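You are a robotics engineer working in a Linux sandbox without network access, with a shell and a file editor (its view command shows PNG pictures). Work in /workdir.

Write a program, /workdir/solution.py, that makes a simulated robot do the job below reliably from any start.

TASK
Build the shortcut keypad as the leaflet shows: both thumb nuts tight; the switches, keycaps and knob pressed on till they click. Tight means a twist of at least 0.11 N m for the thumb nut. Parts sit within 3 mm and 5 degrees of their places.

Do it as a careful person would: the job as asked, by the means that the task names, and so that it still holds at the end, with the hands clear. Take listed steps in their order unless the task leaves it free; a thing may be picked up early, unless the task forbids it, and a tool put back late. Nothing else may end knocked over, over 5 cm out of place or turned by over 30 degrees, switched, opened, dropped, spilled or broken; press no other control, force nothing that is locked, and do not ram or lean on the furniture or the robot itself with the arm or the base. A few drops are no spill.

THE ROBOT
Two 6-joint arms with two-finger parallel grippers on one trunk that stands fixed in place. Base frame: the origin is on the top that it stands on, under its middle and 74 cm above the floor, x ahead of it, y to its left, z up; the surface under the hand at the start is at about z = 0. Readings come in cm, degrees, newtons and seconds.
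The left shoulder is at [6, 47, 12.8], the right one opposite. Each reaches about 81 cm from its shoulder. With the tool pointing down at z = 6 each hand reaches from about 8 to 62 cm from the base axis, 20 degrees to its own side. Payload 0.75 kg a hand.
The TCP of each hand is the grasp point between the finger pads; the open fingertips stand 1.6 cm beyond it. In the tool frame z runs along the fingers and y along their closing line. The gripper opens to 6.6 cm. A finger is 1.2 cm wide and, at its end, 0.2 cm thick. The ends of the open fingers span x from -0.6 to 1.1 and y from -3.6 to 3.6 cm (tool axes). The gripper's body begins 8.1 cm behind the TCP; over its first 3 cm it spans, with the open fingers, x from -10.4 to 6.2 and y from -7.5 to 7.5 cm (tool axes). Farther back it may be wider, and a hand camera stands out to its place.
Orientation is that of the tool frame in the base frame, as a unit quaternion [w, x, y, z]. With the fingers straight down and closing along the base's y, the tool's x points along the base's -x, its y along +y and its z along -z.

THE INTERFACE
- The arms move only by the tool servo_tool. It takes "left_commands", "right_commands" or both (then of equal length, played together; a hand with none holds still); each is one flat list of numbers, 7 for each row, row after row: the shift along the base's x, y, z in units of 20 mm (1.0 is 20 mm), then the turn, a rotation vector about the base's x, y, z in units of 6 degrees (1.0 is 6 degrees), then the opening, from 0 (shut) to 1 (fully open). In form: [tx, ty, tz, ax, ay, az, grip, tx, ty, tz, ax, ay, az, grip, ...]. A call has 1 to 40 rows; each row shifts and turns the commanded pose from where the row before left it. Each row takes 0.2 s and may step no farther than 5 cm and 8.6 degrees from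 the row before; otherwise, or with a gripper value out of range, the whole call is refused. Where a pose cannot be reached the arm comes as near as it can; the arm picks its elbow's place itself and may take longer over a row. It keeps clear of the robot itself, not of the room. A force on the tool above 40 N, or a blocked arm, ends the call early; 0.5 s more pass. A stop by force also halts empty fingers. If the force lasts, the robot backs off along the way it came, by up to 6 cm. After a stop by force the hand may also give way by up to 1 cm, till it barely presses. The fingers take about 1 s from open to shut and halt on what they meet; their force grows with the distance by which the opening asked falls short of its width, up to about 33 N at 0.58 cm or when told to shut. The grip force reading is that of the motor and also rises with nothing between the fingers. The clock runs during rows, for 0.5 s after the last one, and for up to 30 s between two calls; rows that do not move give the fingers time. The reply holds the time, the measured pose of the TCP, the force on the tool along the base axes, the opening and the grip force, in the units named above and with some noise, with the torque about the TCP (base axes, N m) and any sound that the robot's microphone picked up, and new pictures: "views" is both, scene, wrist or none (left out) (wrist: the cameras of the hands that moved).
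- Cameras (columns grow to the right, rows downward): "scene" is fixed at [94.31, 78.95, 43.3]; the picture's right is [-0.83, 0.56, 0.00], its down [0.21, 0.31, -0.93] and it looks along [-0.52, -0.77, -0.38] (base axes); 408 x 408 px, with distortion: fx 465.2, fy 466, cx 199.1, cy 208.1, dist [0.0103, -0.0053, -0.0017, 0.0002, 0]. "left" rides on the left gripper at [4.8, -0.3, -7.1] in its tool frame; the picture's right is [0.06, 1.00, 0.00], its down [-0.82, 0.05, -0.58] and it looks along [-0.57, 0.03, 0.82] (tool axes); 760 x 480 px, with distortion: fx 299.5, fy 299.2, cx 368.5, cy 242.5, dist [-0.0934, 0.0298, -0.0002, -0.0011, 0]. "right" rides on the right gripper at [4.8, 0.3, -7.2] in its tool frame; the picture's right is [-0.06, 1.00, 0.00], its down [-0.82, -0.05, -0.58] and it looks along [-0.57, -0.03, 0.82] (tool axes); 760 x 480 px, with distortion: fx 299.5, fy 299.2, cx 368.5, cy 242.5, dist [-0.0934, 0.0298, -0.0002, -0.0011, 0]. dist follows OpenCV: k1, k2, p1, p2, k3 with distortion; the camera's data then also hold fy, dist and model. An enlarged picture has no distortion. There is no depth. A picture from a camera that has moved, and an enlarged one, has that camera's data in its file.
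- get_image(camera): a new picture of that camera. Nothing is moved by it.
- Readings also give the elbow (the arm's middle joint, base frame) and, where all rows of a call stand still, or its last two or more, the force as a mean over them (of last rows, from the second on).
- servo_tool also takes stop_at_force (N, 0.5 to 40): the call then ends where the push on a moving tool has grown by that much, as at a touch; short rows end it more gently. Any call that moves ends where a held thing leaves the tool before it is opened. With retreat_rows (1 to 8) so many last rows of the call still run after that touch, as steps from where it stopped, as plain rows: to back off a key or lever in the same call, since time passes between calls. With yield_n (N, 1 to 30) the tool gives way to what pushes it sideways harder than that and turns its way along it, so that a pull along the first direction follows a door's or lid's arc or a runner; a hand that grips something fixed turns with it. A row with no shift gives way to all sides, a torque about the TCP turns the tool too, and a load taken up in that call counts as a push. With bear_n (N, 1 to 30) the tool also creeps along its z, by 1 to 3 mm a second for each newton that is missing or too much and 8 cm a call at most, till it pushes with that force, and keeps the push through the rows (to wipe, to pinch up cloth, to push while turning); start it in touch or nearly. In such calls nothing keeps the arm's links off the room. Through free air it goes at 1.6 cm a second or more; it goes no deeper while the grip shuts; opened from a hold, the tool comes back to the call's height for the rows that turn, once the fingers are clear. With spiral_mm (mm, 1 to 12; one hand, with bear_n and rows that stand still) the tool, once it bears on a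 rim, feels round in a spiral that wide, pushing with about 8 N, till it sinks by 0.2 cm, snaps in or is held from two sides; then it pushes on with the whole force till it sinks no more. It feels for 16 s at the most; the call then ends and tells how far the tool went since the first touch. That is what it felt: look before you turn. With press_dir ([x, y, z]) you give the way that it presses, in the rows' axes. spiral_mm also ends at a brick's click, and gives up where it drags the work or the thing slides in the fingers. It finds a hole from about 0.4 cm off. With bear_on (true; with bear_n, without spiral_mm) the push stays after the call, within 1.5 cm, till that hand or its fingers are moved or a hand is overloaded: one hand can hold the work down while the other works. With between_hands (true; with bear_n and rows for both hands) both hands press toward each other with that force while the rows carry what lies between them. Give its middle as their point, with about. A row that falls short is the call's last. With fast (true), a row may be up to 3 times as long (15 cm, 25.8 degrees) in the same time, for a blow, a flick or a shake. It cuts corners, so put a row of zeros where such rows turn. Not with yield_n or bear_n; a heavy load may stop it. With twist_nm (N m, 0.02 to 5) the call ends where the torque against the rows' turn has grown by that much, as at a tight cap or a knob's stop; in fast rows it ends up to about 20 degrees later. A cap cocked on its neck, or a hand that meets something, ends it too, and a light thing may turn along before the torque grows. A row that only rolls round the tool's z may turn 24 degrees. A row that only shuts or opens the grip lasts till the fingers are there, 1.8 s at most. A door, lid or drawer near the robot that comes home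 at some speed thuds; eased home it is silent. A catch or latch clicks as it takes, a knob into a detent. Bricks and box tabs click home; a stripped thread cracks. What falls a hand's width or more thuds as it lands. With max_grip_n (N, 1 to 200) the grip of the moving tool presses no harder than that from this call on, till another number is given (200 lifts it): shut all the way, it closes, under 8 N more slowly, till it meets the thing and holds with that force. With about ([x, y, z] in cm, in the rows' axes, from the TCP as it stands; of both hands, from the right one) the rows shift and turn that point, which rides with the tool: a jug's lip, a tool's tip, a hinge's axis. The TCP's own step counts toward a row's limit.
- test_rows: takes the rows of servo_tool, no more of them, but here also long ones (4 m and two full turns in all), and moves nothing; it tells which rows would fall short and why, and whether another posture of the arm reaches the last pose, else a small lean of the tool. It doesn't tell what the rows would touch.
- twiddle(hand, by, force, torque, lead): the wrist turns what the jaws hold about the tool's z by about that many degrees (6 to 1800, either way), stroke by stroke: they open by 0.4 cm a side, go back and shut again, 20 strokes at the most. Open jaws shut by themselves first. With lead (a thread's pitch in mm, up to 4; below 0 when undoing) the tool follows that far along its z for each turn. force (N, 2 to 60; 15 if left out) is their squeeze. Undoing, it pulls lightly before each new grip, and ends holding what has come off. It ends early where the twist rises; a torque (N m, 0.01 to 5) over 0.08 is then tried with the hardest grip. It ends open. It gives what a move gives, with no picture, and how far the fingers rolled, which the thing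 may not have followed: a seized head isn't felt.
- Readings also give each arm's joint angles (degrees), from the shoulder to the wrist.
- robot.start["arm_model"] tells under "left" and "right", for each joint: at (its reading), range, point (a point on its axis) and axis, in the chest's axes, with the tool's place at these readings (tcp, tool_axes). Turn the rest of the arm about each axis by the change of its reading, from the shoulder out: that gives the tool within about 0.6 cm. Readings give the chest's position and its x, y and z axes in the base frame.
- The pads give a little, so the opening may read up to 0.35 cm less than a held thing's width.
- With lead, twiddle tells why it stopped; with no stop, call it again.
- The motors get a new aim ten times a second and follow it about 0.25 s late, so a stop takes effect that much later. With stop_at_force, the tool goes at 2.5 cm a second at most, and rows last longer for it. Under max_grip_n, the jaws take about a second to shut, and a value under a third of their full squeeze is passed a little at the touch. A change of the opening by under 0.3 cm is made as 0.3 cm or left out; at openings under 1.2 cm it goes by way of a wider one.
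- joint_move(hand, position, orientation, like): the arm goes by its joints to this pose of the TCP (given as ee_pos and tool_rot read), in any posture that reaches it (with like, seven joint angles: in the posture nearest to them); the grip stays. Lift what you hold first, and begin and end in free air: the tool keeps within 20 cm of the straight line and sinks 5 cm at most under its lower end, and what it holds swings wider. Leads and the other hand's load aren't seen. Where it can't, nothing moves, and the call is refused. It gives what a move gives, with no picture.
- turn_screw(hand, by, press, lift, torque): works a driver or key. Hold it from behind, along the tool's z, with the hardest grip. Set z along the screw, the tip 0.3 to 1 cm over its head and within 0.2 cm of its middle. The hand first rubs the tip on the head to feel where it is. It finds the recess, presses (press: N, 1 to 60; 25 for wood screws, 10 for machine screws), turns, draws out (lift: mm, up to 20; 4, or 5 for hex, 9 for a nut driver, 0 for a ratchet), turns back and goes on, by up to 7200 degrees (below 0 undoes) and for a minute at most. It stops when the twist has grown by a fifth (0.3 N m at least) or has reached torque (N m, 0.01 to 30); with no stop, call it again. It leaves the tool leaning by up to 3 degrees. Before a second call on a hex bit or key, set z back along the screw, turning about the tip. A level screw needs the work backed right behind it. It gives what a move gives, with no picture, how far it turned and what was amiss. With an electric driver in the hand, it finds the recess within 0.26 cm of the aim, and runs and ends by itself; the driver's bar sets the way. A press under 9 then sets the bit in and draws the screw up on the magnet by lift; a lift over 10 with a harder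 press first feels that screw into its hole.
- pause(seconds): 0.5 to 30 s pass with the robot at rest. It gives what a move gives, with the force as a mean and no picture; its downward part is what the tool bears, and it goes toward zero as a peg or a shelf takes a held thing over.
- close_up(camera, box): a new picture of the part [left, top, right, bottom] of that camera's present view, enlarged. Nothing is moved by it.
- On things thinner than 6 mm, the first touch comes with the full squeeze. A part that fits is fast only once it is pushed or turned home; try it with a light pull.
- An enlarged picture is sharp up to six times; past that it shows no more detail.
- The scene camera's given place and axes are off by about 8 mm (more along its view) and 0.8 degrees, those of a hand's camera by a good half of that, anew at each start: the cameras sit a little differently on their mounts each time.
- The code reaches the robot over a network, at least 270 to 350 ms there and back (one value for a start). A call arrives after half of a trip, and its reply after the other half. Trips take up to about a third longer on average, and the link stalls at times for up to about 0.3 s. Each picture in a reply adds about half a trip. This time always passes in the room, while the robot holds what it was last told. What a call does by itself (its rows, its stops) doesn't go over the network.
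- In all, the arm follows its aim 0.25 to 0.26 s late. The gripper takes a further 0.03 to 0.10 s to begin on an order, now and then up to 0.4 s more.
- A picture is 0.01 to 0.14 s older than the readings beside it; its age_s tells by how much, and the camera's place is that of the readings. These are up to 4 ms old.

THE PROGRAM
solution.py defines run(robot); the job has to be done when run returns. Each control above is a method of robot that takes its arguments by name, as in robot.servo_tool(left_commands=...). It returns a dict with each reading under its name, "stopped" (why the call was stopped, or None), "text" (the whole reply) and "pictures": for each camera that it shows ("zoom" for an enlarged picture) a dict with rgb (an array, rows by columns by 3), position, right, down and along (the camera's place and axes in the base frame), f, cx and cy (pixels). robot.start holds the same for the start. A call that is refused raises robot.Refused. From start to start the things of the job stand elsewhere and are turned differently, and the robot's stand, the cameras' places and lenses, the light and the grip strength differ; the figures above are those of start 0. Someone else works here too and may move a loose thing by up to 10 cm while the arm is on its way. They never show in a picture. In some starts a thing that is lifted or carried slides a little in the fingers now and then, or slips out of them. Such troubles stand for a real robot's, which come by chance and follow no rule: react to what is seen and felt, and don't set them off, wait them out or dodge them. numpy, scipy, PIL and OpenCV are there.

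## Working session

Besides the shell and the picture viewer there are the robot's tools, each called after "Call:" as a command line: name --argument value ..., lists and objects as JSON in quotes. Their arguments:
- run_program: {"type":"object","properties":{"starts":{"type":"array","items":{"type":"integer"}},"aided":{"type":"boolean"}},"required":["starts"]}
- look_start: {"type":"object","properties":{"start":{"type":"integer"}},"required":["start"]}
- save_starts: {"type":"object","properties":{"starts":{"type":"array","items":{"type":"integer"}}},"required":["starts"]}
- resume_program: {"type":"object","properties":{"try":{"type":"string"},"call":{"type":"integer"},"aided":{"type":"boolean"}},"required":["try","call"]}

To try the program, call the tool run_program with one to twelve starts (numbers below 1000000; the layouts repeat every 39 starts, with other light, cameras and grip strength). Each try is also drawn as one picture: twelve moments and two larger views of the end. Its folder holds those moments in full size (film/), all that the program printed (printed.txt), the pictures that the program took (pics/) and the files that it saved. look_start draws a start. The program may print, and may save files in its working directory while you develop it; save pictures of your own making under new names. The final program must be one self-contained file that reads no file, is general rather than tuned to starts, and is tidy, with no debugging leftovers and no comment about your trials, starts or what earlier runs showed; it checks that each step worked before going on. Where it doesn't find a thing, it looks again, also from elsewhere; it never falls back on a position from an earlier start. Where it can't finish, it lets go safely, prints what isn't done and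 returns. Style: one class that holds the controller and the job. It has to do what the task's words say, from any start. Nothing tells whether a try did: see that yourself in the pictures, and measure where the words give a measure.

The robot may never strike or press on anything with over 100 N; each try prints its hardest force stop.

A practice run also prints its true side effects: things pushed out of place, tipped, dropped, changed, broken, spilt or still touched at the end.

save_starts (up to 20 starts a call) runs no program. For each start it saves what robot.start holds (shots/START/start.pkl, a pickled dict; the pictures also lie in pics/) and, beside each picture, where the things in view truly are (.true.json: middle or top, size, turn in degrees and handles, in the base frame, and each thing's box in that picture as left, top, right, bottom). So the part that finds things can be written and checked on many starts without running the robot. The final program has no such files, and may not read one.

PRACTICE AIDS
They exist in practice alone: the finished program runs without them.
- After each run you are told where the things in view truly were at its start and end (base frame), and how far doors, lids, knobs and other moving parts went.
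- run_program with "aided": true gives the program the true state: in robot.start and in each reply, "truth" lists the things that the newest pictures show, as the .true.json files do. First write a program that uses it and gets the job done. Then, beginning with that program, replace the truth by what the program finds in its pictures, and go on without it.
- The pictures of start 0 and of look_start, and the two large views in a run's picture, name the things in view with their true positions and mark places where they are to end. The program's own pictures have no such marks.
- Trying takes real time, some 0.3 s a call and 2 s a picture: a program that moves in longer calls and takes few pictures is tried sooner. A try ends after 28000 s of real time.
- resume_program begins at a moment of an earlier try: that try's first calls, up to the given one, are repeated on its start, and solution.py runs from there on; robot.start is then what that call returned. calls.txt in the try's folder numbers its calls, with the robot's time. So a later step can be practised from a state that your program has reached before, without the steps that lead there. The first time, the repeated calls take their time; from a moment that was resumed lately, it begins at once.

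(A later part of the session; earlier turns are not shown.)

```bash
cd /workdir && cat src/x9.py src/x10.py src/x11.py src/x12.py src/x13.py dev/plan1.py dev/plan2.py dev/lay2.py dev/lib.py dev/mk.sh dev/truth.py
```

```text
def experiment(robot):
    b = load_state(robot, '/workdir/runs/016_start1/state158.pkl'); arm = b.left
    arm.held = pose((-.03, 0, 1.9), DOWN)
    def over(z, dx=0): return pose(carry(b.case, (-8.6 + dx, .5, z + arm.held[2, 3])) , facing(yaw_of(b.case))) @ flat(-arm.held[0, 3], -arm.held[1, 3])
    mv(b, arm, over(6.5, -2)); sight(b, arm, 'nut')
    mv(b, arm, over(4.2)); sight(b, arm, 'nut', .3); print(six(arm.held))
    st(b, arm, over(3.6), .05); sight(b, arm, 'nut', .2); tru(b, 'thumb nut', 'keypad case')
    save_state(b, 'nut over')
    for z in (3.1, 2.8, 2.5):
        mv(b, arm, over(z), pace=1, touching=True); say(b)
        v = b.look(arm); tru(b, 'thumb nut'); shot(v, 'down')
    save_state(b, 'nut down')
    for k in range(3):
        b.call('twiddle', hand='left', by=720, lead=1.0, torque=0.2); say(b); print(xyzt(b.tool(arm)))
        v = b.look(arm); tru(b, 'thumb nut', 'keypad case'); shot(v, 'tw')
def experiment(robot):
    b = load_state(robot, '/workdir/runs/017_start1/state171.pkl'); arm = b.left
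    N = ('thumb nut', 'keypad case')
    print(b.reply['left_joint angles'])
    for k in range(2):
        roll(b, arm, 300); brief(b, arm, *N)
        print(b.set_opening(arm, 3.4), b.reply['t']); roll(b, arm, -300); v = brief(b, arm, *N); shot(v, 'back')
        arm.aim0 = arm.aim; b.send(arm, [raised(arm.aim, -.1)]); print(b.set_opening(arm, 0), b.reply['t']); brief(b, arm, *N)
    save_state(b, '600')
    for k in range(2):
        for j in range(7):
            roll(b, arm, 40, 8, 2, twist_nm=.2); brief(b, arm, *N)
            if b.reply['stopped']: break
        if b.reply['stopped']: break
        print(b.set_opening(arm, 3.4)); roll(b, arm, -280); v = brief(b, arm, *N); shot(v, 'back')
        b.send(arm, [raised(arm.aim, -.1)]); print(b.set_opening(arm, 0)); brief(b, arm, *N)
    say(b); save_state(b, 'seated')
    b.set_opening(arm, 5); b.forget_aim(arm)
    mv(b, arm, raised(b.tool(arm), 4))
    mv(b, arm, pinching(carry(b.case, (-8.6, -1, 2.5)) + (2, -2, 4), 135, 0))
    mv(b, arm, pinching(carry(b.case, (-8.6, .5, 0)) + (0, -9, 2), 90, 0))
    v = b.look(arm, carry(b.case, (-8.6, .5, 2.8)), 8); shot(v, 'side')
def experiment(robot):
    b = load_state(robot, '/workdir/runs/018_start1/state227.pkl'); arm = b.left
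    N = ('thumb nut', 'keypad case')
    def regrip():
        sight(b, arm, slack=.4)
        goal = pose(carry(b.case, (-8.6, .5, 2.85 + 1.6)), facing(90)) @ flat(-.08)
        st(b, arm, goal, .12, 4, height=.1); print(b.set_opening(arm, 0))
    def back(a):
        b.set_opening(arm, 3.6); roll(b, arm, -a); regrip()
    def moment(n=5):
        m = [b.call('pause', seconds=.5)['left_moment'][2] for _ in range(n)]; print('      Mz', np.mean(m).round(3), m, b.reply['left_mean force'], 'yaw', yaw_of(b.read(arm) @ pose(rotation=DOWN)) - yaw_of(arm.aim @ pose(rotation=DOWN)))
    b.set_opening(arm, 3.6); b.forget_aim(arm, .2); mv(b, arm, raised(b.tool(arm), .6)); regrip()
    for k in range(2):
        roll(b, arm, 300); brief(b, arm, *N); back(300)
    save_state(b, '1760'); total = 0
    for j in range(40):
        roll(b, arm, 24, 8, 3); brief(b, arm, *N); total += 24
        yaw = things(b.robot.truth)['keypad case'][0]['yaw']
        if j == 0: yaw0 = yaw; moment()
        if yaw < yaw0 - 2.5 or abs(b.reply['left_moment'][2]) > .2: break
        if total > 280: back(total); total = 0; save_state(b, 'again')
    save_state(b, 'seated'); moment()
    b.send(arm, [raised(arm.aim, -.6)] * 3); moment()
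    for j in range(6):
        roll(b, arm, 4, 4, 3); brief(b, arm, *N); moment()
        if abs(b.reply['left_moment'][2]) > .3: break
    b.set_opening(arm, 4); b.forget_aim(arm)
    mv(b, arm, raised(b.tool(arm), 4))
    mv(b, arm, pinching(carry(b.case, (-8.6, .5, 0)) + (0, -9, 4), 90, 0))
    v = b.look(arm, carry(b.case, (-8.6, .5, 2.8)), 8); shot(v, 'side')
    save_state(b, 'end')
def experiment(robot):
    b = load_state(robot, '/workdir/runs/020_start1/state351.pkl'); arm = b.left
    b.case = flat(33.2, 19.8, 0, 85)
    def tray():
        arm.grip = .6; mv(b, arm, pinching((45, 20, 8), 92, 0))
        v = b.look(arm); f = b.level(v, ONE('tray'), flat(47.9, 24.2, 0, 93), 1); rep('tray', f); shot(v, 'tray', f); return f.place
    pick(b, 'switch', tray() @ flat(-2.5, .74, .45), .5, 1.56)
    fit_in(b, 'switch', 'key switch', -3.0, 2.55, 1.8, 1.56)
    press(b, 'switch', 'key switch', -3.0, 3.5)
    pick(b, 'yellow', tray() @ flat(-7.5, 6.54, .45), .25, 1.77)
    fit_in(b, 'yellow', 'yellow keycap', -3.0, 3.6, 2.9, 1.77)
    press(b, 'yellow', 'yellow keycap', -3.0, 4.3)
    pick(b, 'knob', tray() @ flat(6.5, -5.25, .45), .5, 2.38)
    fit_in(b, 'knob', 'volume knob', DIAL, 3.7, 2.6, 2.38)
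    press(b, 'knob', 'volume knob', DIAL, 4.8)
def experiment(robot):
    b = load_state(robot, '/workdir/runs/021_start1/state478.pkl'); arm = b.left; name = 'knob'
    print(xyzt(arm.held))
    def over(z, dx=0, dy=0): return b.case @ flat(DIAL + dx, dy, z) @ inv(arm.held)
    def where(): return carry(inv(b.case), (b.tool(arm) @ arm.held)[:3, 3]) - (DIAL, 0, 0)
    for dx, dy in ((0.04, .07), (.16, .07), (-.08, .07), (.04, .19), (.04, -.05), (0.04, .07)):
        st(b, arm, over(3.7, dx, dy), .04, 10, height=.1); print('  at', where())
        mv(b, arm, over(3.1, dx, dy), pace=1, touching=True); print('  down', dx, dy, where()); brief(b, arm, 'volume knob')
        b.move(arm, over(3.9, dx, dy)); sight(b, arm, name, .2); print(xyzt(arm.held))
    st(b, arm, over(3.6, -.15, -.1), .05, 10, height=.1)
    b.send(arm, [arm.aim] * 2, bear_n=12, spiral_mm=4); say(b); print(where()); brief(b, arm, 'volume knob', 'keypad case')
    b.forget_aim(arm); save_state(b, 'spiral')
    v = b.look(arm, carry(b.case, (DIAL, 0, 3)), 7); shot(v, name + '_down')
    b.set_opening(arm, 3.2); mv(b, arm, raised(b.tool(arm), 3)); brief(b, arm, 'volume knob')
    press(b, 'knob', 'volume knob', DIAL, 4.9)
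from lay2 import *
SH={'left':np.array([6,47,12.8]),'right':np.array([6,-47,12.8])}
def spheres(h,P,yaw,tilt,spin=False):
    # P (N,3), yaw, tilt (N) degrees
    a,t=np.radians(yaw),np.radians(tilt)
    f=np.c_[np.cos(a),np.sin(a),0*a];up=np.array([0,0,1.])
    Z=-np.cos(t)[:,None]*up-np.sin(t)[:,None]*f; X=-np.cos(t)[:,None]*f+np.sin(t)[:,None]*up; Y=np.cross(Z,X)
    W=P-19.97*Z;w=W-SH[h];r=np.hypot(w[:,0],w[:,1]);d=np.linalg.norm(w,axis=1);u=np.c_[w[:,:2]/r[:,None],0*r]
    L=np.hypot(5.955,30);off=np.arctan2(5.955,30);b=np.arccos(np.clip((d*d-L*L-900)/(60*L),-1,1))
    q=np.arctan2(r,w[:,2])-np.arctan2(30*np.sin(b),L+30*np.cos(b))
    dirn=lambda q:np.sin(q)[:,None]*u+np.cos(q)[:,None]*up
    E=SH[h]+L*dirn(q);C=SH[h]+30*dirn(q-off)
    S=[(SH[h]+k*(C-SH[h]),3) for k in np.linspace(.4,1,8)]+[(E,5)]+[(E+k*(W-E),3.3) for k in np.linspace(.1,1,10)]+[(W,4)]
    if spin: S+=[(P-10*Z+8*(np.cos(k)*X+np.sin(k)*Y),3) for k in np.arange(12)*np.pi/6]
    else: S+=[(P-10*Z+x*X+y*Y,rr) for x,y,rr in((-8,0,3.2),(0,5.5,2.5),(0,-5.5,2.5),(4.5,0,2.8))]
    return S,d
def leafdist(Q,lf):
    q=np.c_[(Q[:,:2]-lf[:2])@R2(lf[2]),Q[:,2]]+[0,9.65,0]
    e=np.array([0,13.5,26.5]);n=np.linalg.norm(e);e/=n
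    c=np.clip(q@e,0,n)[:,None]*e;c[:,0]=np.clip(q[:,0],-21,21)
    return np.linalg.norm(q-c,axis=1)
def clear(h,P,yaw,tilt,lf,spin=False):
    S,d=spheres(h,P,yaw,tilt,spin)
    return np.min([leafdist(Q,lf)-r for Q,r in S],0),59.3-d
def boxdist(Q,c,l,w):
    q=np.abs((Q-c[:2])@R2(c[2]))-(l/2,w/2)
    return np.linalg.norm(np.maximum(q,0),axis=-1)+np.minimum(q.max(-1),0)
G=np.array(np.meshgrid(np.arange(20,58.),np.arange(-20,48.),np.arange(0,180,10.))).reshape(3,-1).T
def along(G,x,y=0,z=2):
    a=np.radians(G[:,2]);return np.c_[G[:,0]+x*np.cos(a)-y*np.sin(a),G[:,1]+x*np.sin(a)+y*np.cos(a),0*a+z]
def margins(L):
    foot=np.min([boxdist(along(G,x,y)[:,:2],L[n],l,w) for x in np.linspace(-10.2,10.2,7) for y in(-3.2,3.2) for n,l,w in(('A',24,22),('B',24,22),('leaf',42,19.3))],0)
    g=G[foot>0];M={'foot':foot[foot>0]};z=0*g[:,0]
    for h in('left','right'):
        for x in(-8.6,8.6): M[h,x]=np.minimum(*clear(h,along(g,x,.5,2.8),z,z,L['leaf'],True))
    M['R']=np.max([np.minimum(*clear('right',along(g,0,0,1.5),g[:,2]+180,z+t,L['leaf'])) for t in(0,10,20,25)],0)
    M['keys']=np.max([np.min([np.minimum(*clear('left',along(g,x,0,2.5),g[:,2]+k,z+t,L['leaf'])) for x in(-5.4,5)],0) for t in(0,10,20) for k in (0,90,180,270)],0)
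    return g,M
if __name__=='__main__':
  ims=[]
  for s in range(40):
    L=layout(s);g,M=margins(L);im=drawlay(L,s);out=[]
    for name,m,c in(('single',np.min([M['foot'],M['left',-8.6],M['left',8.6],M['R'],M['keys']],0),(0,0,255)),
                 ('bothnuts',np.min([M['foot'],M['right',-8.6],M['left',8.6],M['R'],M['keys']],0),(255,0,0)),
                 ('Lonly',np.min([M['foot'],M['left',-8.6],M['left',8.6],M['keys']],0),(0,160,255))):
        k=np.argmax(np.minimum(m,2.5)-.003*np.hypot(*(g[:,:2]-L['case'][:2]).T));out.append(f'{name} {m[k]:.1f} {g[k]}');cv2.polylines(im,[px(box(g[k],20.4,5.4))],True,c)
    print(s,*out,sep='  ');ims.append(im)
  cv2.imwrite('m.png',np.vstack([np.hstack(ims[i:i+5]) for i in range(0,40,5)]))
from plan1 import *
def one(h,P,yaw,tilt,lf): 
    c,r=clear(h,np.array([P],float),np.array([yaw],float),np.array([tilt],float),lf); return c[0],59.3-r[0]
def footclear(g,L,names=('A','B')):
    g=np.atleast_2d(g); dims=dict(A=(24,22),B=(24,22),leaf=(42,19.3))
    return np.min([boxdist(along(g,x,y)[:,:2],L[n],*dims[n]) for x in np.linspace(-10.2,10.2,21) for y in(-2.7,2.7) for n in names],0)
for s in range(39):
    L=layout(s);lf=L['leaf'];R=R2(lf[2])
    def lane(t,gap): return np.r_[lf[:2]+R@[t,-9.65-2.7-gap],lf[2]]
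    tA,tB=[(R.T@(L[n][:2]-lf[:2])) for n in 'AB']
    t1=(tA[0]+tB[0])/2
    s1=lane(t1,2.5); out=f'{s:2d} lf {lf[2]:.0f} dB {L["B"][2]-lf[2]:4.0f} stripB {-tB[1]-11-9.65:4.1f} | s1 {s1.round(0)} fc {footclear(s1,L)[0]:.1f}'
    c,d=one('right',[*s1[:2],2.5],s1[2]+180,15,lf); out+=f' R c{c:.0f} d{d:.0f}'
    P=along(s1[None],2.6,0,2.3)[0]; c,d=one('left',P,s1[2],18,lf); out+=f' L c{c:.0f} d{d:.0f}'
    out+=' | s2'
    for back in (4,8):
        gaps=np.arange(.5,4,.1); sc=[min(g,min(footclear(lane(t,g),L,'B')[0] for t in np.linspace(t1,tB[0]-back,6))) for g in gaps]; g=gaps[np.argmax(sc)]; s2=lane(tB[0]-back,g)
        c,d=one('left',along(s2[None],-8.6,.5,4.5)[0],s2[2],0,lf); c2,d2=one('left',along(s2[None],8.6,.5,4.5)[0],s2[2]-90,0,lf); out+=f' [{max(sc):.1f} c{c:.0f},{c2:.0f} d{d:.0f},{d2:.0f}]'
    A=L['A'];w=along(A[None],0,-6.84,2.5)[0]; out+=' | wt '+' '.join('%.0f'%one('right',w,A[2]+180,t,lf)[1] for t in(15,25))
    c0=L['case'];out+=' | first %.0f %.0f'%(one('right',along(c0[None],-6,0,2.3)[0],c0[2]+180,20,lf)[1],one('left',along(c0[None],6,0,2.3)[0],c0[2],20,lf)[1])
    print(out)
from truth import truth
import numpy as np, cv2
def R2(a): a=np.radians(a); return np.array([[np.cos(a),-np.sin(a)],[np.sin(a),np.cos(a)]])
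def layout(s):
    T=truth(s);L={}
    g=lambda n:np.array(T[n][0])
    L['case']=g('keypad case')
    p=g('switch plate');L['A']=np.r_[p[:2]-R2(p[2])@[0,6.38],p[2]]
    for n,o in (('volume knob',(6.5,-5.25)),('red keycap',(2.5,6.54)),('yellow keycap',(-7.5,6.54))):
        if n in T: k=g(n);L['B']=np.r_[k[:2]-R2(k[2])@o,k[2]];break
    L['leaf']=g('leaflet');L['T']=T
    return L
def box(c,l,w): return np.array([(l/2,w/2),(-l/2,w/2),(-l/2,-w/2),(l/2,-w/2)])@R2(c[2]).T+c[:2]
def px(p): p=np.array(p,float);return np.stack([(55-p[...,1])*2.6,(70-p[...,0])*2.6],-1).round().astype(np.int32)
def drawlay(L,s):
    im=np.full((170,286,3),255,np.uint8)
    for y in(47,-47): cv2.circle(im,tuple(map(int,px((6,y)))),int(57*2.6),(200,200,0))
    for n,l,w,c in(('case',20.4,5.4,(200,0,200)),('A',24,22,(90,90,90)),('B',24,22,(90,90,90)),('leaf',42,19.3,(0,150,0))): cv2.polylines(im,[px(box(L[n],l,w))],True,c)
    for n,v in L['T'].items():
        if n not in('leaflet','keypad case'):
            for p in v: cv2.circle(im,tuple(map(int,px(p[:2]))),2,(0,0,255) if 'nut' in n else (0,0,0),-1)
    cv2.putText(im,str(s),(2,160),0,.5,(0,0,0));cv2.rectangle(im,(0,0),(285,169),(0,0,0))
    return im
if __name__=='__main__':
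    ims=[drawlay(layout(s),s) for s in range(40)]
    cv2.imwrite('m.png',np.vstack([np.hstack(ims[i:i+5]) for i in range(0,40,5)]))
import glob
exec(''.join(open(f).read() for f in sorted(glob.glob('/workdir/src/[a-z]_*.py')))+open('/workdir/src/dev_hooks.py').read())
#!/bin/bash
# usage: mk.sh exp.py  -> solution.py with dev hooks
cd /workdir/src; cat [a-z]_*.py dev_hooks.py xcommon.py "$@" > ../solution.py; python3 -m py_compile ../solution.py && wc -l ../solution.py
import json,numpy as np
def truth(s):
    T={}
    for c in ['scene','left','right']:
        for t in json.load(open(f'/workdir/shots/{s}/pics/000_{c}.true.json'))['things']:
            T.setdefault(t['name'],{})[tuple(t['centre'])]=t
    return {k:[(*t['centre'][:2],t['yaw']) for t in v.values()] for k,v in T.items()}
```

View /workdir/start0/pics/000_scene.png

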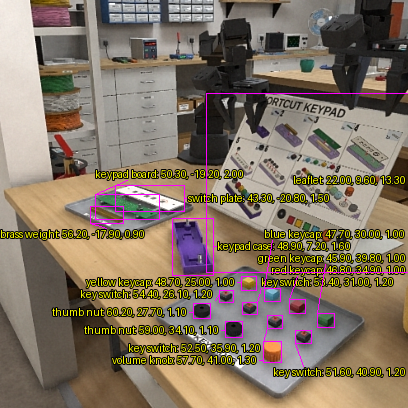

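```bash
cd /workdir/dev && python3 lay2.py && python3 plan2.py
```

```text
 0 lf 92 dB    8 stripB 11.8 | s1 [37.  7. 92.] fc 5.6 R c3 d58 L c3 d45 | s2 [2.7 c4,7 d42,33] [3.0 c4,5 d45,35] | wt 57 57 | first 57 57
 1 lf 90 dB    3 stripB 11.2 | s1 [31. -2. 90.] fc 4.0 R c3 d48 L c3 d48 | s2 [2.7 c4,7 d45,33] [2.8 c4,5 d48,35] | wt 50 49 | first 50 53
 2 lf 95 dB   -7 stripB 10.9 | s1 [35. -9. 95.] fc 6.6 R c3 d45 L c3 d56 | s2 [2.0 c3,9 d51,37] [2.0 c3,6 d55,40] | wt 50 48 | first 53 59
 3 lf 79 dB   16 stripB  7.9 | s1 [35. -5. 79.] fc 4.3 R c3 d47 L c3 d54 | s2 [-0.2 c2,10 d49,40] [0.7 c2,7 d52,42] | wt 53 53 | first 50 63
 4 lf 82 dB   10 stripB  5.0 | s1 [37. -6. 82.] fc 2.7 R c3 d48 L c3 d55 | s2 [-2.2 c2,8 d51,41] [-1.5 c2,6 d53,43] | wt 56 56 | first 50 62
 5 lf 87 dB    1 stripB  7.4 | s1 [36.  4. 87.] fc 3.8 R c3 d55 L c3 d46 | s2 [0.9 c2,9 d42,34] [1.0 c2,7 d45,35] | wt 56 54 | first 60 53
 6 lf 87 dB    5 stripB  7.9 | s1 [36. -7. 87.] fc 4.4 R c3 d46 L c3 d56 | s2 [0.9 c2,10 d50,39] [1.1 c2,8 d54,42] | wt 54 53 | first 58 60
 7 lf 91 dB   11 stripB  9.4 | s1 [33. -8. 91.] fc 4.9 R c3 d44 L c3 d54 | s2 [1.2 c2,9 d49,36] [1.6 c3,7 d52,39] | wt 50 49 | first 51 55
 8 lf 90 dB   -8 stripB 11.4 | s1 [32. -8. 90.] fc 6.5 R c3 d43 L c3 d54 | s2 [2.2 c3,9 d49,36] [2.2 c3,6 d52,39] | wt 48 46 | first 51 57
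 9 lf 97 dB   -7 stripB 15.0 | s1 [34. -9. 97.] fc 2.4 R c3 d44 L c3 d56 | s2 [3.9 c5,8 d52,38] [3.9 c5,6 d56,41] | wt 51 50 | first 58 59
10 lf 85 dB   -1 stripB  8.8 | s1 [36.  8. 85.] fc 5.0 R c3 d59 L c3 d44 | s2 [1.6 c3,10 d41,35] [1.6 c3,8 d43,35] | wt 58 57 | first 64 50
11 lf 97 dB   -9 stripB 13.5 | s1 [38. -9. 97.] fc 2.6 R c3 d47 L c3 d57 | s2 [3.2 c4,6 d54,40] [3.2 c4,5 d57,43] | wt 54 52 | first 55 62
12 lf 104 dB  -22 stripB 14.9 | s1 [ 37.  -0. 104.] fc 1.3 R c1 d53 L c3 d49 | s2 [2.9 c4,5 d46,32] [2.9 c4,4 d50,35] | wt 58 57 | first 60 57
13 lf 75 dB   11 stripB  2.6 | s1 [37. -4. 75.] fc 2.1 R c3 d49 L c2 d55 | s2 [-4.4 c2,10 d51,44] [-3.8 c2,8 d53,45] | wt 54 52 | first 49 65
14 lf 80 dB    6 stripB  4.5 | s1 [36. -1. 80.] fc 3.6 R c3 d51 L c2 d51 | s2 [-2.1 c2,9 d46,39] [-1.7 c2,7 d49,40] | wt 52 51 | first 56 60
15 lf 94 dB    3 stripB 14.0 | s1 [36.  2. 94.] fc 5.6 R c3 d54 L c3 d48 | s2 [3.9 c5,7 d45,34] [3.9 c5,5 d48,36] | wt 59 59 | first 57 54
16 lf 77 dB   13 stripB  0.1 | s1 [40. -6. 77.] fc 2.3 R c3 d50 L c3 d57 | s2 [-6.8 c2,13 d53,45] [-6.4 c2,10 d55,47] | wt 55 55 | first 54 59
17 lf 89 dB    5 stripB  8.1 | s1 [36.  3. 89.] fc 3.1 R c3 d55 L c3 d47 | s2 [1.0 c2,6 d44,34] [1.2 c2,4 d47,36] | wt 55 54 | first 60 54
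18 lf 95 dB    4 stripB 16.5 | s1 [33.  1. 95.] fc 6.2 R c3 d52 L c3 d46 | s2 [3.9 c5,9 d44,32] [3.9 c5,6 d47,34] | wt 55 54 | first 57 56
19 lf 86 dB    6 stripB  7.4 | s1 [36. -6. 86.] fc 2.9 R c3 d47 L c3 d55 | s2 [0.6 c2,9 d51,40] [0.8 c2,7 d54,42] | wt 54 53 | first 51 65
20 lf 87 dB   -4 stripB  6.9 | s1 [37. -6. 87.] fc 4.1 R c3 d48 L c3 d55 | s2 [0.2 c2,8 d51,40] [0.2 c2,6 d54,42] | wt 57 57 | first 53 61
21 lf 88 dB   -1 stripB 10.2 | s1 [32. -7. 88.] fc 4.6 R c3 d44 L c3 d53 | s2 [2.3 c3,10 d49,37] [2.3 c3,8 d52,39] | wt 48 47 | first 55 56
22 lf 96 dB   -2 stripB 15.8 | s1 [ 33. -10.  96.] fc 7.5 R c3 d43 L c3 d55 | s2 [3.9 c5,8 d52,37] [3.9 c5,6 d55,40] | wt 54 55 | first 52 62
23 lf 95 dB    1 stripB 13.4 | s1 [34. -9. 95.] fc 6.6 R c3 d44 L c3 d55 | s2 [3.9 c5,8 d51,37] [3.9 c5,6 d55,40] | wt 54 53 | first 52 60
24 lf 95 dB   -5 stripB 13.3 | s1 [35. -9. 95.] fc 4.8 R c3 d45 L c3 d55 | s2 [3.4 c4,6 d52,38] [3.4 c4,5 d55,41] | wt 53 53 | first 49 62
25 lf 96 dB    1 stripB 15.0 | s1 [36.  5. 96.] fc 5.9 R c3 d57 L c3 d45 | s2 [3.9 c5,7 d42,32] [3.9 c5,5 d45,34] | wt 56 54 | first 63 49
26 lf 97 dB  -14 stripB 14.8 | s1 [36. -9. 97.] fc 2.0 R c3 d46 L c3 d56 | s2 [3.4 c4,7 d54,40] [3.4 c4,5 d57,43] | wt 55 54 | first 54 60
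27 lf 99 dB   -8 stripB 16.3 | s1 [34.  1. 99.] fc 3.1 R c3 d52 L c3 d47 | s2 [3.9 c5,8 d44,31] [3.9 c5,6 d48,34] | wt 55 53 | first 59 55
28 lf 92 dB   -2 stripB  8.5 | s1 [38.  7. 92.] fc 2.6 R c1 d59 L c3 d45 | s2 [1.3 c2,8 d41,33] [1.3 c2,6 d44,34] | wt 55 53 | first 61 53
29 lf 84 dB    3 stripB  9.1 | s1 [35.  4. 84.] fc 4.2 R c3 d55 L c3 d47 | s2 [1.7 c3,10 d43,36] [1.8 c3,8 d46,37] | wt 52 50 | first 55 61
30 lf 91 dB   -3 stripB 13.4 | s1 [33. -9. 91.] fc 7.7 R c3 d44 L c3 d54 | s2 [3.7 c4,10 d50,37] [3.7 c4,7 d53,40] | wt 53 52 | first 56 61
31 lf 99 dB  -14 stripB 12.2 | s1 [ 37. -10.  99.] fc 3.7 R c3 d46 L c3 d57 | s2 [2.1 c3,7 d53,38] [2.1 c3,5 d56,41] | wt 53 52 | first 48 66
32 lf 96 dB   -6 stripB 12.7 | s1 [36.  0. 96.] fc 3.1 R c3 d53 L c3 d49 | s2 [3.0 c4,5 d45,33] [3.0 c4,4 d48,35] | wt 52 51 | first 56 58
33 lf 92 dB   -3 stripB 13.4 | s1 [35. -9. 92.] fc 5.0 R c3 d45 L c3 d56 | s2 [3.7 c4,7 d52,40] [3.7 c4,5 d55,42] | wt 51 51 | first 51 60
34 lf 100 dB  -10 stripB 15.4 | s1 [ 34.   0. 100.] fc 2.4 R c2 d52 L c3 d47 | s2 [3.9 c5,7 d45,32] [3.9 c5,6 d48,34] | wt 55 54 | first 61 54
35 lf 106 dB  -12 stripB 13.4 | s1 [ 39. -11. 106.] fc 0.3 R c3 d47 L c3 d58 | s2 [2.9 c4,4 d56,40] [2.9 c4,4 d59,43] | wt 54 53 | first 48 67
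36 lf 96 dB   -3 stripB 13.5 | s1 [33. -9. 96.] fc 4.8 R c3 d44 L c3 d55 | s2 [3.7 c5,7 d51,37] [3.7 c5,5 d55,40] | wt 55 54 | first 53 61
37 lf 93 dB  -16 stripB 13.5 | s1 [35. -9. 93.] fc 6.1 R c3 d45 L c3 d56 | s2 [2.6 c3,6 d51,38] [2.6 c3,4 d55,41] | wt 55 54 | first 52 62
38 lf 97 dB   -9 stripB 10.7 | s1 [37. -8. 97.] fc 1.1 R c3 d47 L c3 d56 | s2 [1.7 c3,4 d53,39] [1.7 c3,3 d56,42] | wt 53 52 | first 50 67
```

View /workdir/dev/m.png

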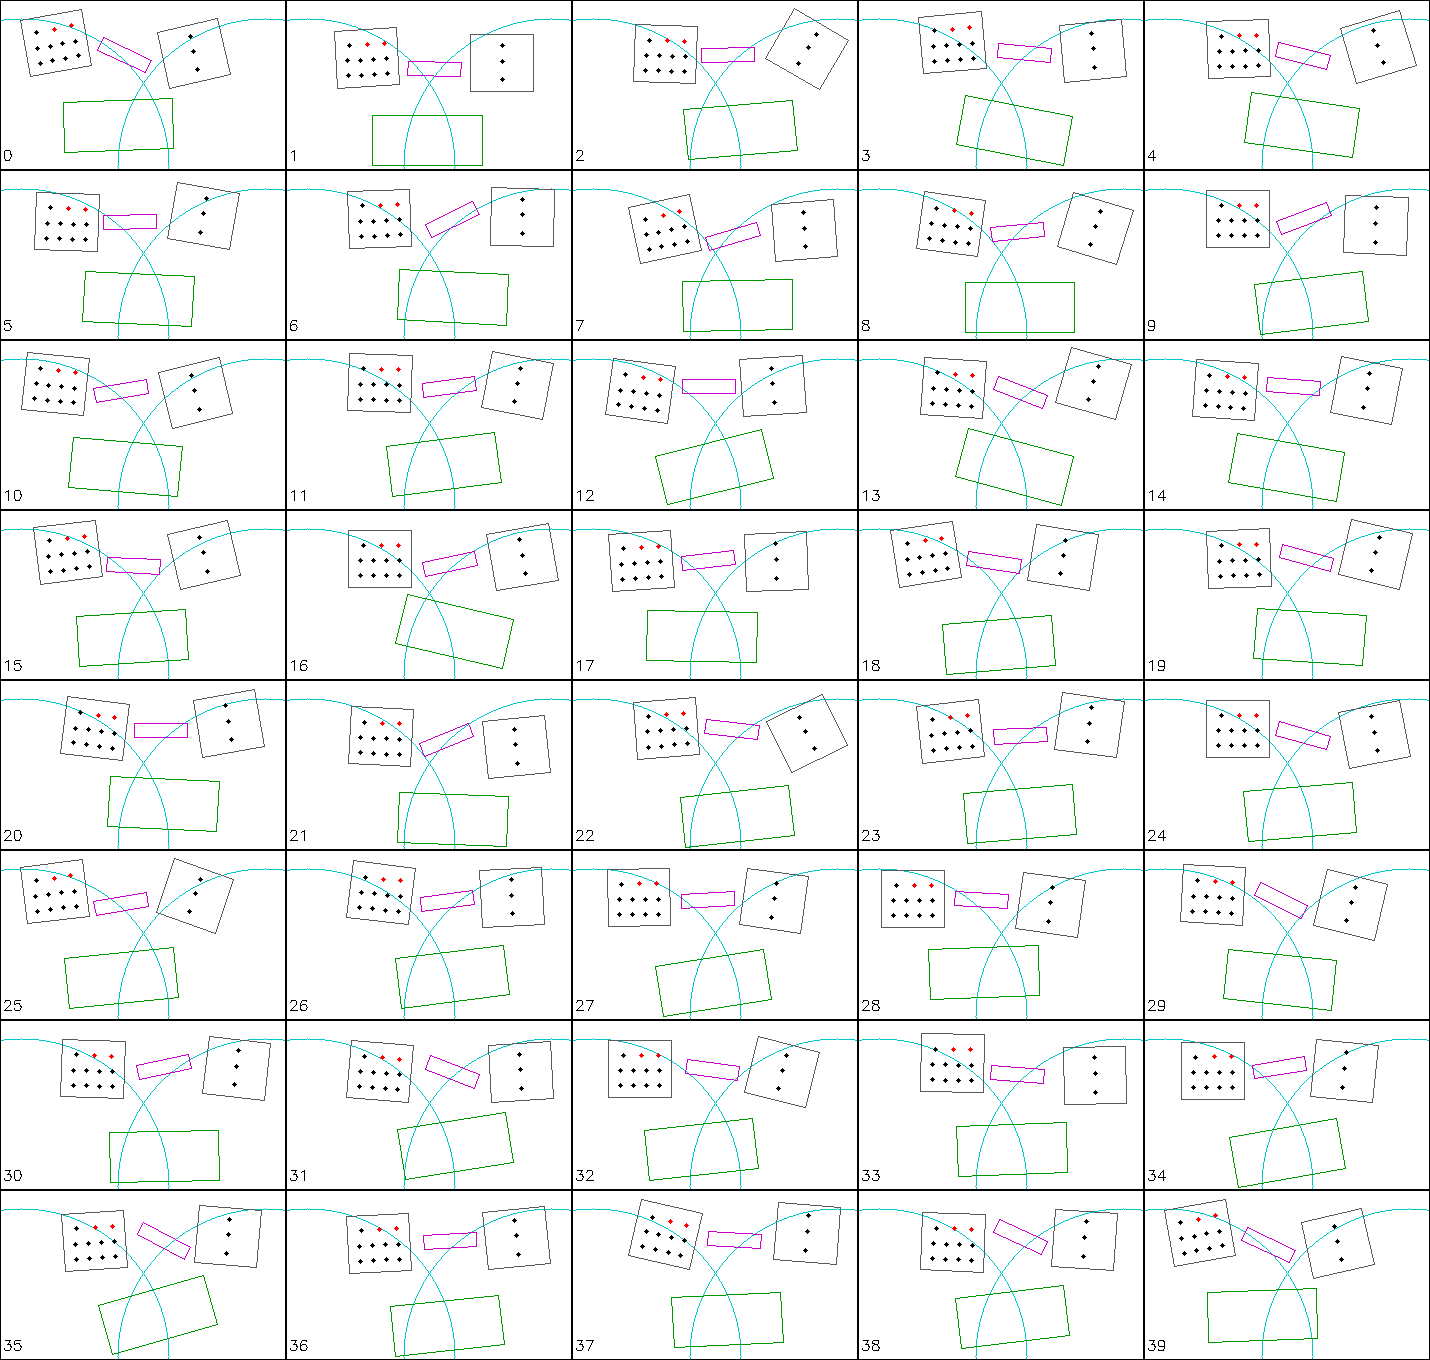

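```bash
cd /workdir && cd dev && cat grid.py && python3 - <<'E'
import pickle,cv2,numpy as np
ims=[]
for s in (2,3,5,7,10,12,13,16,22,28,31,35):
    st=pickle.load(open(f'../shots/{s}/start.pkl','rb'))
    im=st['pictures']['scene']['rgb'][...,::-1].copy(); cv2.putText(im,str(s),(5,20),0,.7,(0,0,255),2); ims.append(im)
cv2.imwrite('m.png',np.vstack([np.hstack(ims[i:i+4]) for i in range(0,12,4)]))
for s in range(0,39):
    st=pickle.load(open(f'../shots/{s}/start.pkl','rb'))
    print(s,np.round(st['left_ee_pos']),np.round(st['right_ee_pos']),np.round(st['pictures']['scene']['position']),end=' | ' if s%2==0 else '\n')
E
```

```text
import sys,cv2,numpy as np,glob
# usage: grid.py cols scale files...
cols=int(sys.argv[1]); sc=float(sys.argv[2]); fs=sys.argv[3:]
ims=[cv2.imread(f) for f in fs]
ims=[cv2.resize(i,None,fx=sc,fy=sc,interpolation=cv2.INTER_AREA if sc<1 else cv2.INTER_CUBIC) for i in ims]
H=max(i.shape[0] for i in ims);W=max(i.shape[1] for i in ims)
M=np.zeros((H*((len(ims)+cols-1)//cols),W*cols,3),np.uint8)
for k,i in enumerate(ims):
    cv2.putText(i,fs[k].split('/')[-1][:-4],(4,14),0,0.5,(255,255,0),1)
    M[k//cols*H:k//cols*H+i.shape[0],k%cols*W:k%cols*W+i.shape[1]]=i
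cv2.imwrite('/workdir/dev/m.png',M)
0 [29. 30. 30.] [29. -2. 21.] [94. 79. 43.] | 1 [34. 25. 26.] [35. -8. 21.] [103. 100.  50.]
2 [37. 19. 21.] [ 27. -10.  21.] [ 91. 103.  55.] | 3 [32. 73. 20.] [ 27. -11.  21.] [102. -75.  53.]
4 [30. 18. 25.] [ 33. -13.  21.] [107.  94.  47.] | 5 [39. 39. 28.] [35. -7. 21.] [ 95. 109.  51.]
6 [37. 20. 21.] [ 33. -13.  21.] [97. 63. 34.] | 7 [32. 14. 23.] [ 33. -12.  21.] [69. 74. 32.]
8 [32. 16. 25.] [ 27. -11.  21.] [ 99. 101.  42.] | 9 [32. 16. 25.] [ 34. -10.  21.] [80. 72. 47.]
10 [28. 22. 33.] [29. -1. 21.] [ 96. 118.  35.] | 11 [31. 73. 20.] [ 34. -10.  24.] [ 87. 151.  45.]
12 [28. 22. 30.] [29. -3. 21.] [ 84. 119.  54.] | 13 [37. 20. 21.] [27. -9. 21.] [102.  57.  33.]
14 [37. 19. 21.] [ 27. -10.  27.] [88. 68. 46.] | 15 [34. 25. 21.] [28. -6. 25.] [80. 82. 43.]
16 [32. 73. 20.] [ 32. -16.  24.] [ 93. -82.  50.] | 17 [30. 19. 28.] [35. -5. 21.] [85. 73. 52.]
18 [34. 25. 27.] [35. -5. 21.] [90. 80. 34.] | 19 [37. 20. 21.] [ 32. -15.  21.] [101.  56.  45.]
20 [36. 21. 21.] [ 26. -12.  21.] [87. 63. 51.] | 21 [33. 13. 21.] [ 34. -11.  21.] [75. 69. 45.]
22 [37. 20. 21.] [ 33. -14.  21.] [ 88. 108.  40.] | 23 [36. 21. 21.] [ 32. -15.  27.] [97. 62. 45.]
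24 [37. 20. 21.] [27. -9. 27.] [95. 62. 50.] | 25 [40. 44. 24.] [29. -0. 21.] [70. 93. 32.]
26 [31. 18. 25.] [28. -9. 28.] [106. 102.  46.] | 27 [36. 34. 29.] [34. -8. 21.] [92. 82. 36.]
28 [30. 29. 27.] [29. -0. 21.] [77. 85. 48.] | 29 [29. 20. 29.] [35. -7. 21.] [118.  52.  38.]
30 [38. 19. 21.] [28. -8. 25.] [90. 64. 51.] | 31 [32. 73. 20.] [34. -9. 21.] [ 71.  77. 102.]
32 [36. 32. 28.] [28. -6. 27.] [ 92. 112.  60.] | 33 [32. 16. 29.] [34. -9. 21.] [94. 69. 31.]
34 [28. 21. 31.] [35. -3. 21.] [70. 85. 46.] | 35 [31. 73. 20.] [ 34. -11.  21.] [ 67. 111.  60.]
36 [38. 18. 21.] [ 33. -12.  21.] [99. 60. 49.] | 37 [38. 18. 21.] [ 34. -11.  25.] [ 97. 106.  36.]
38 [31. 18. 29.] [ 33. -13.  26.] [65. 74. 47.] | 
```

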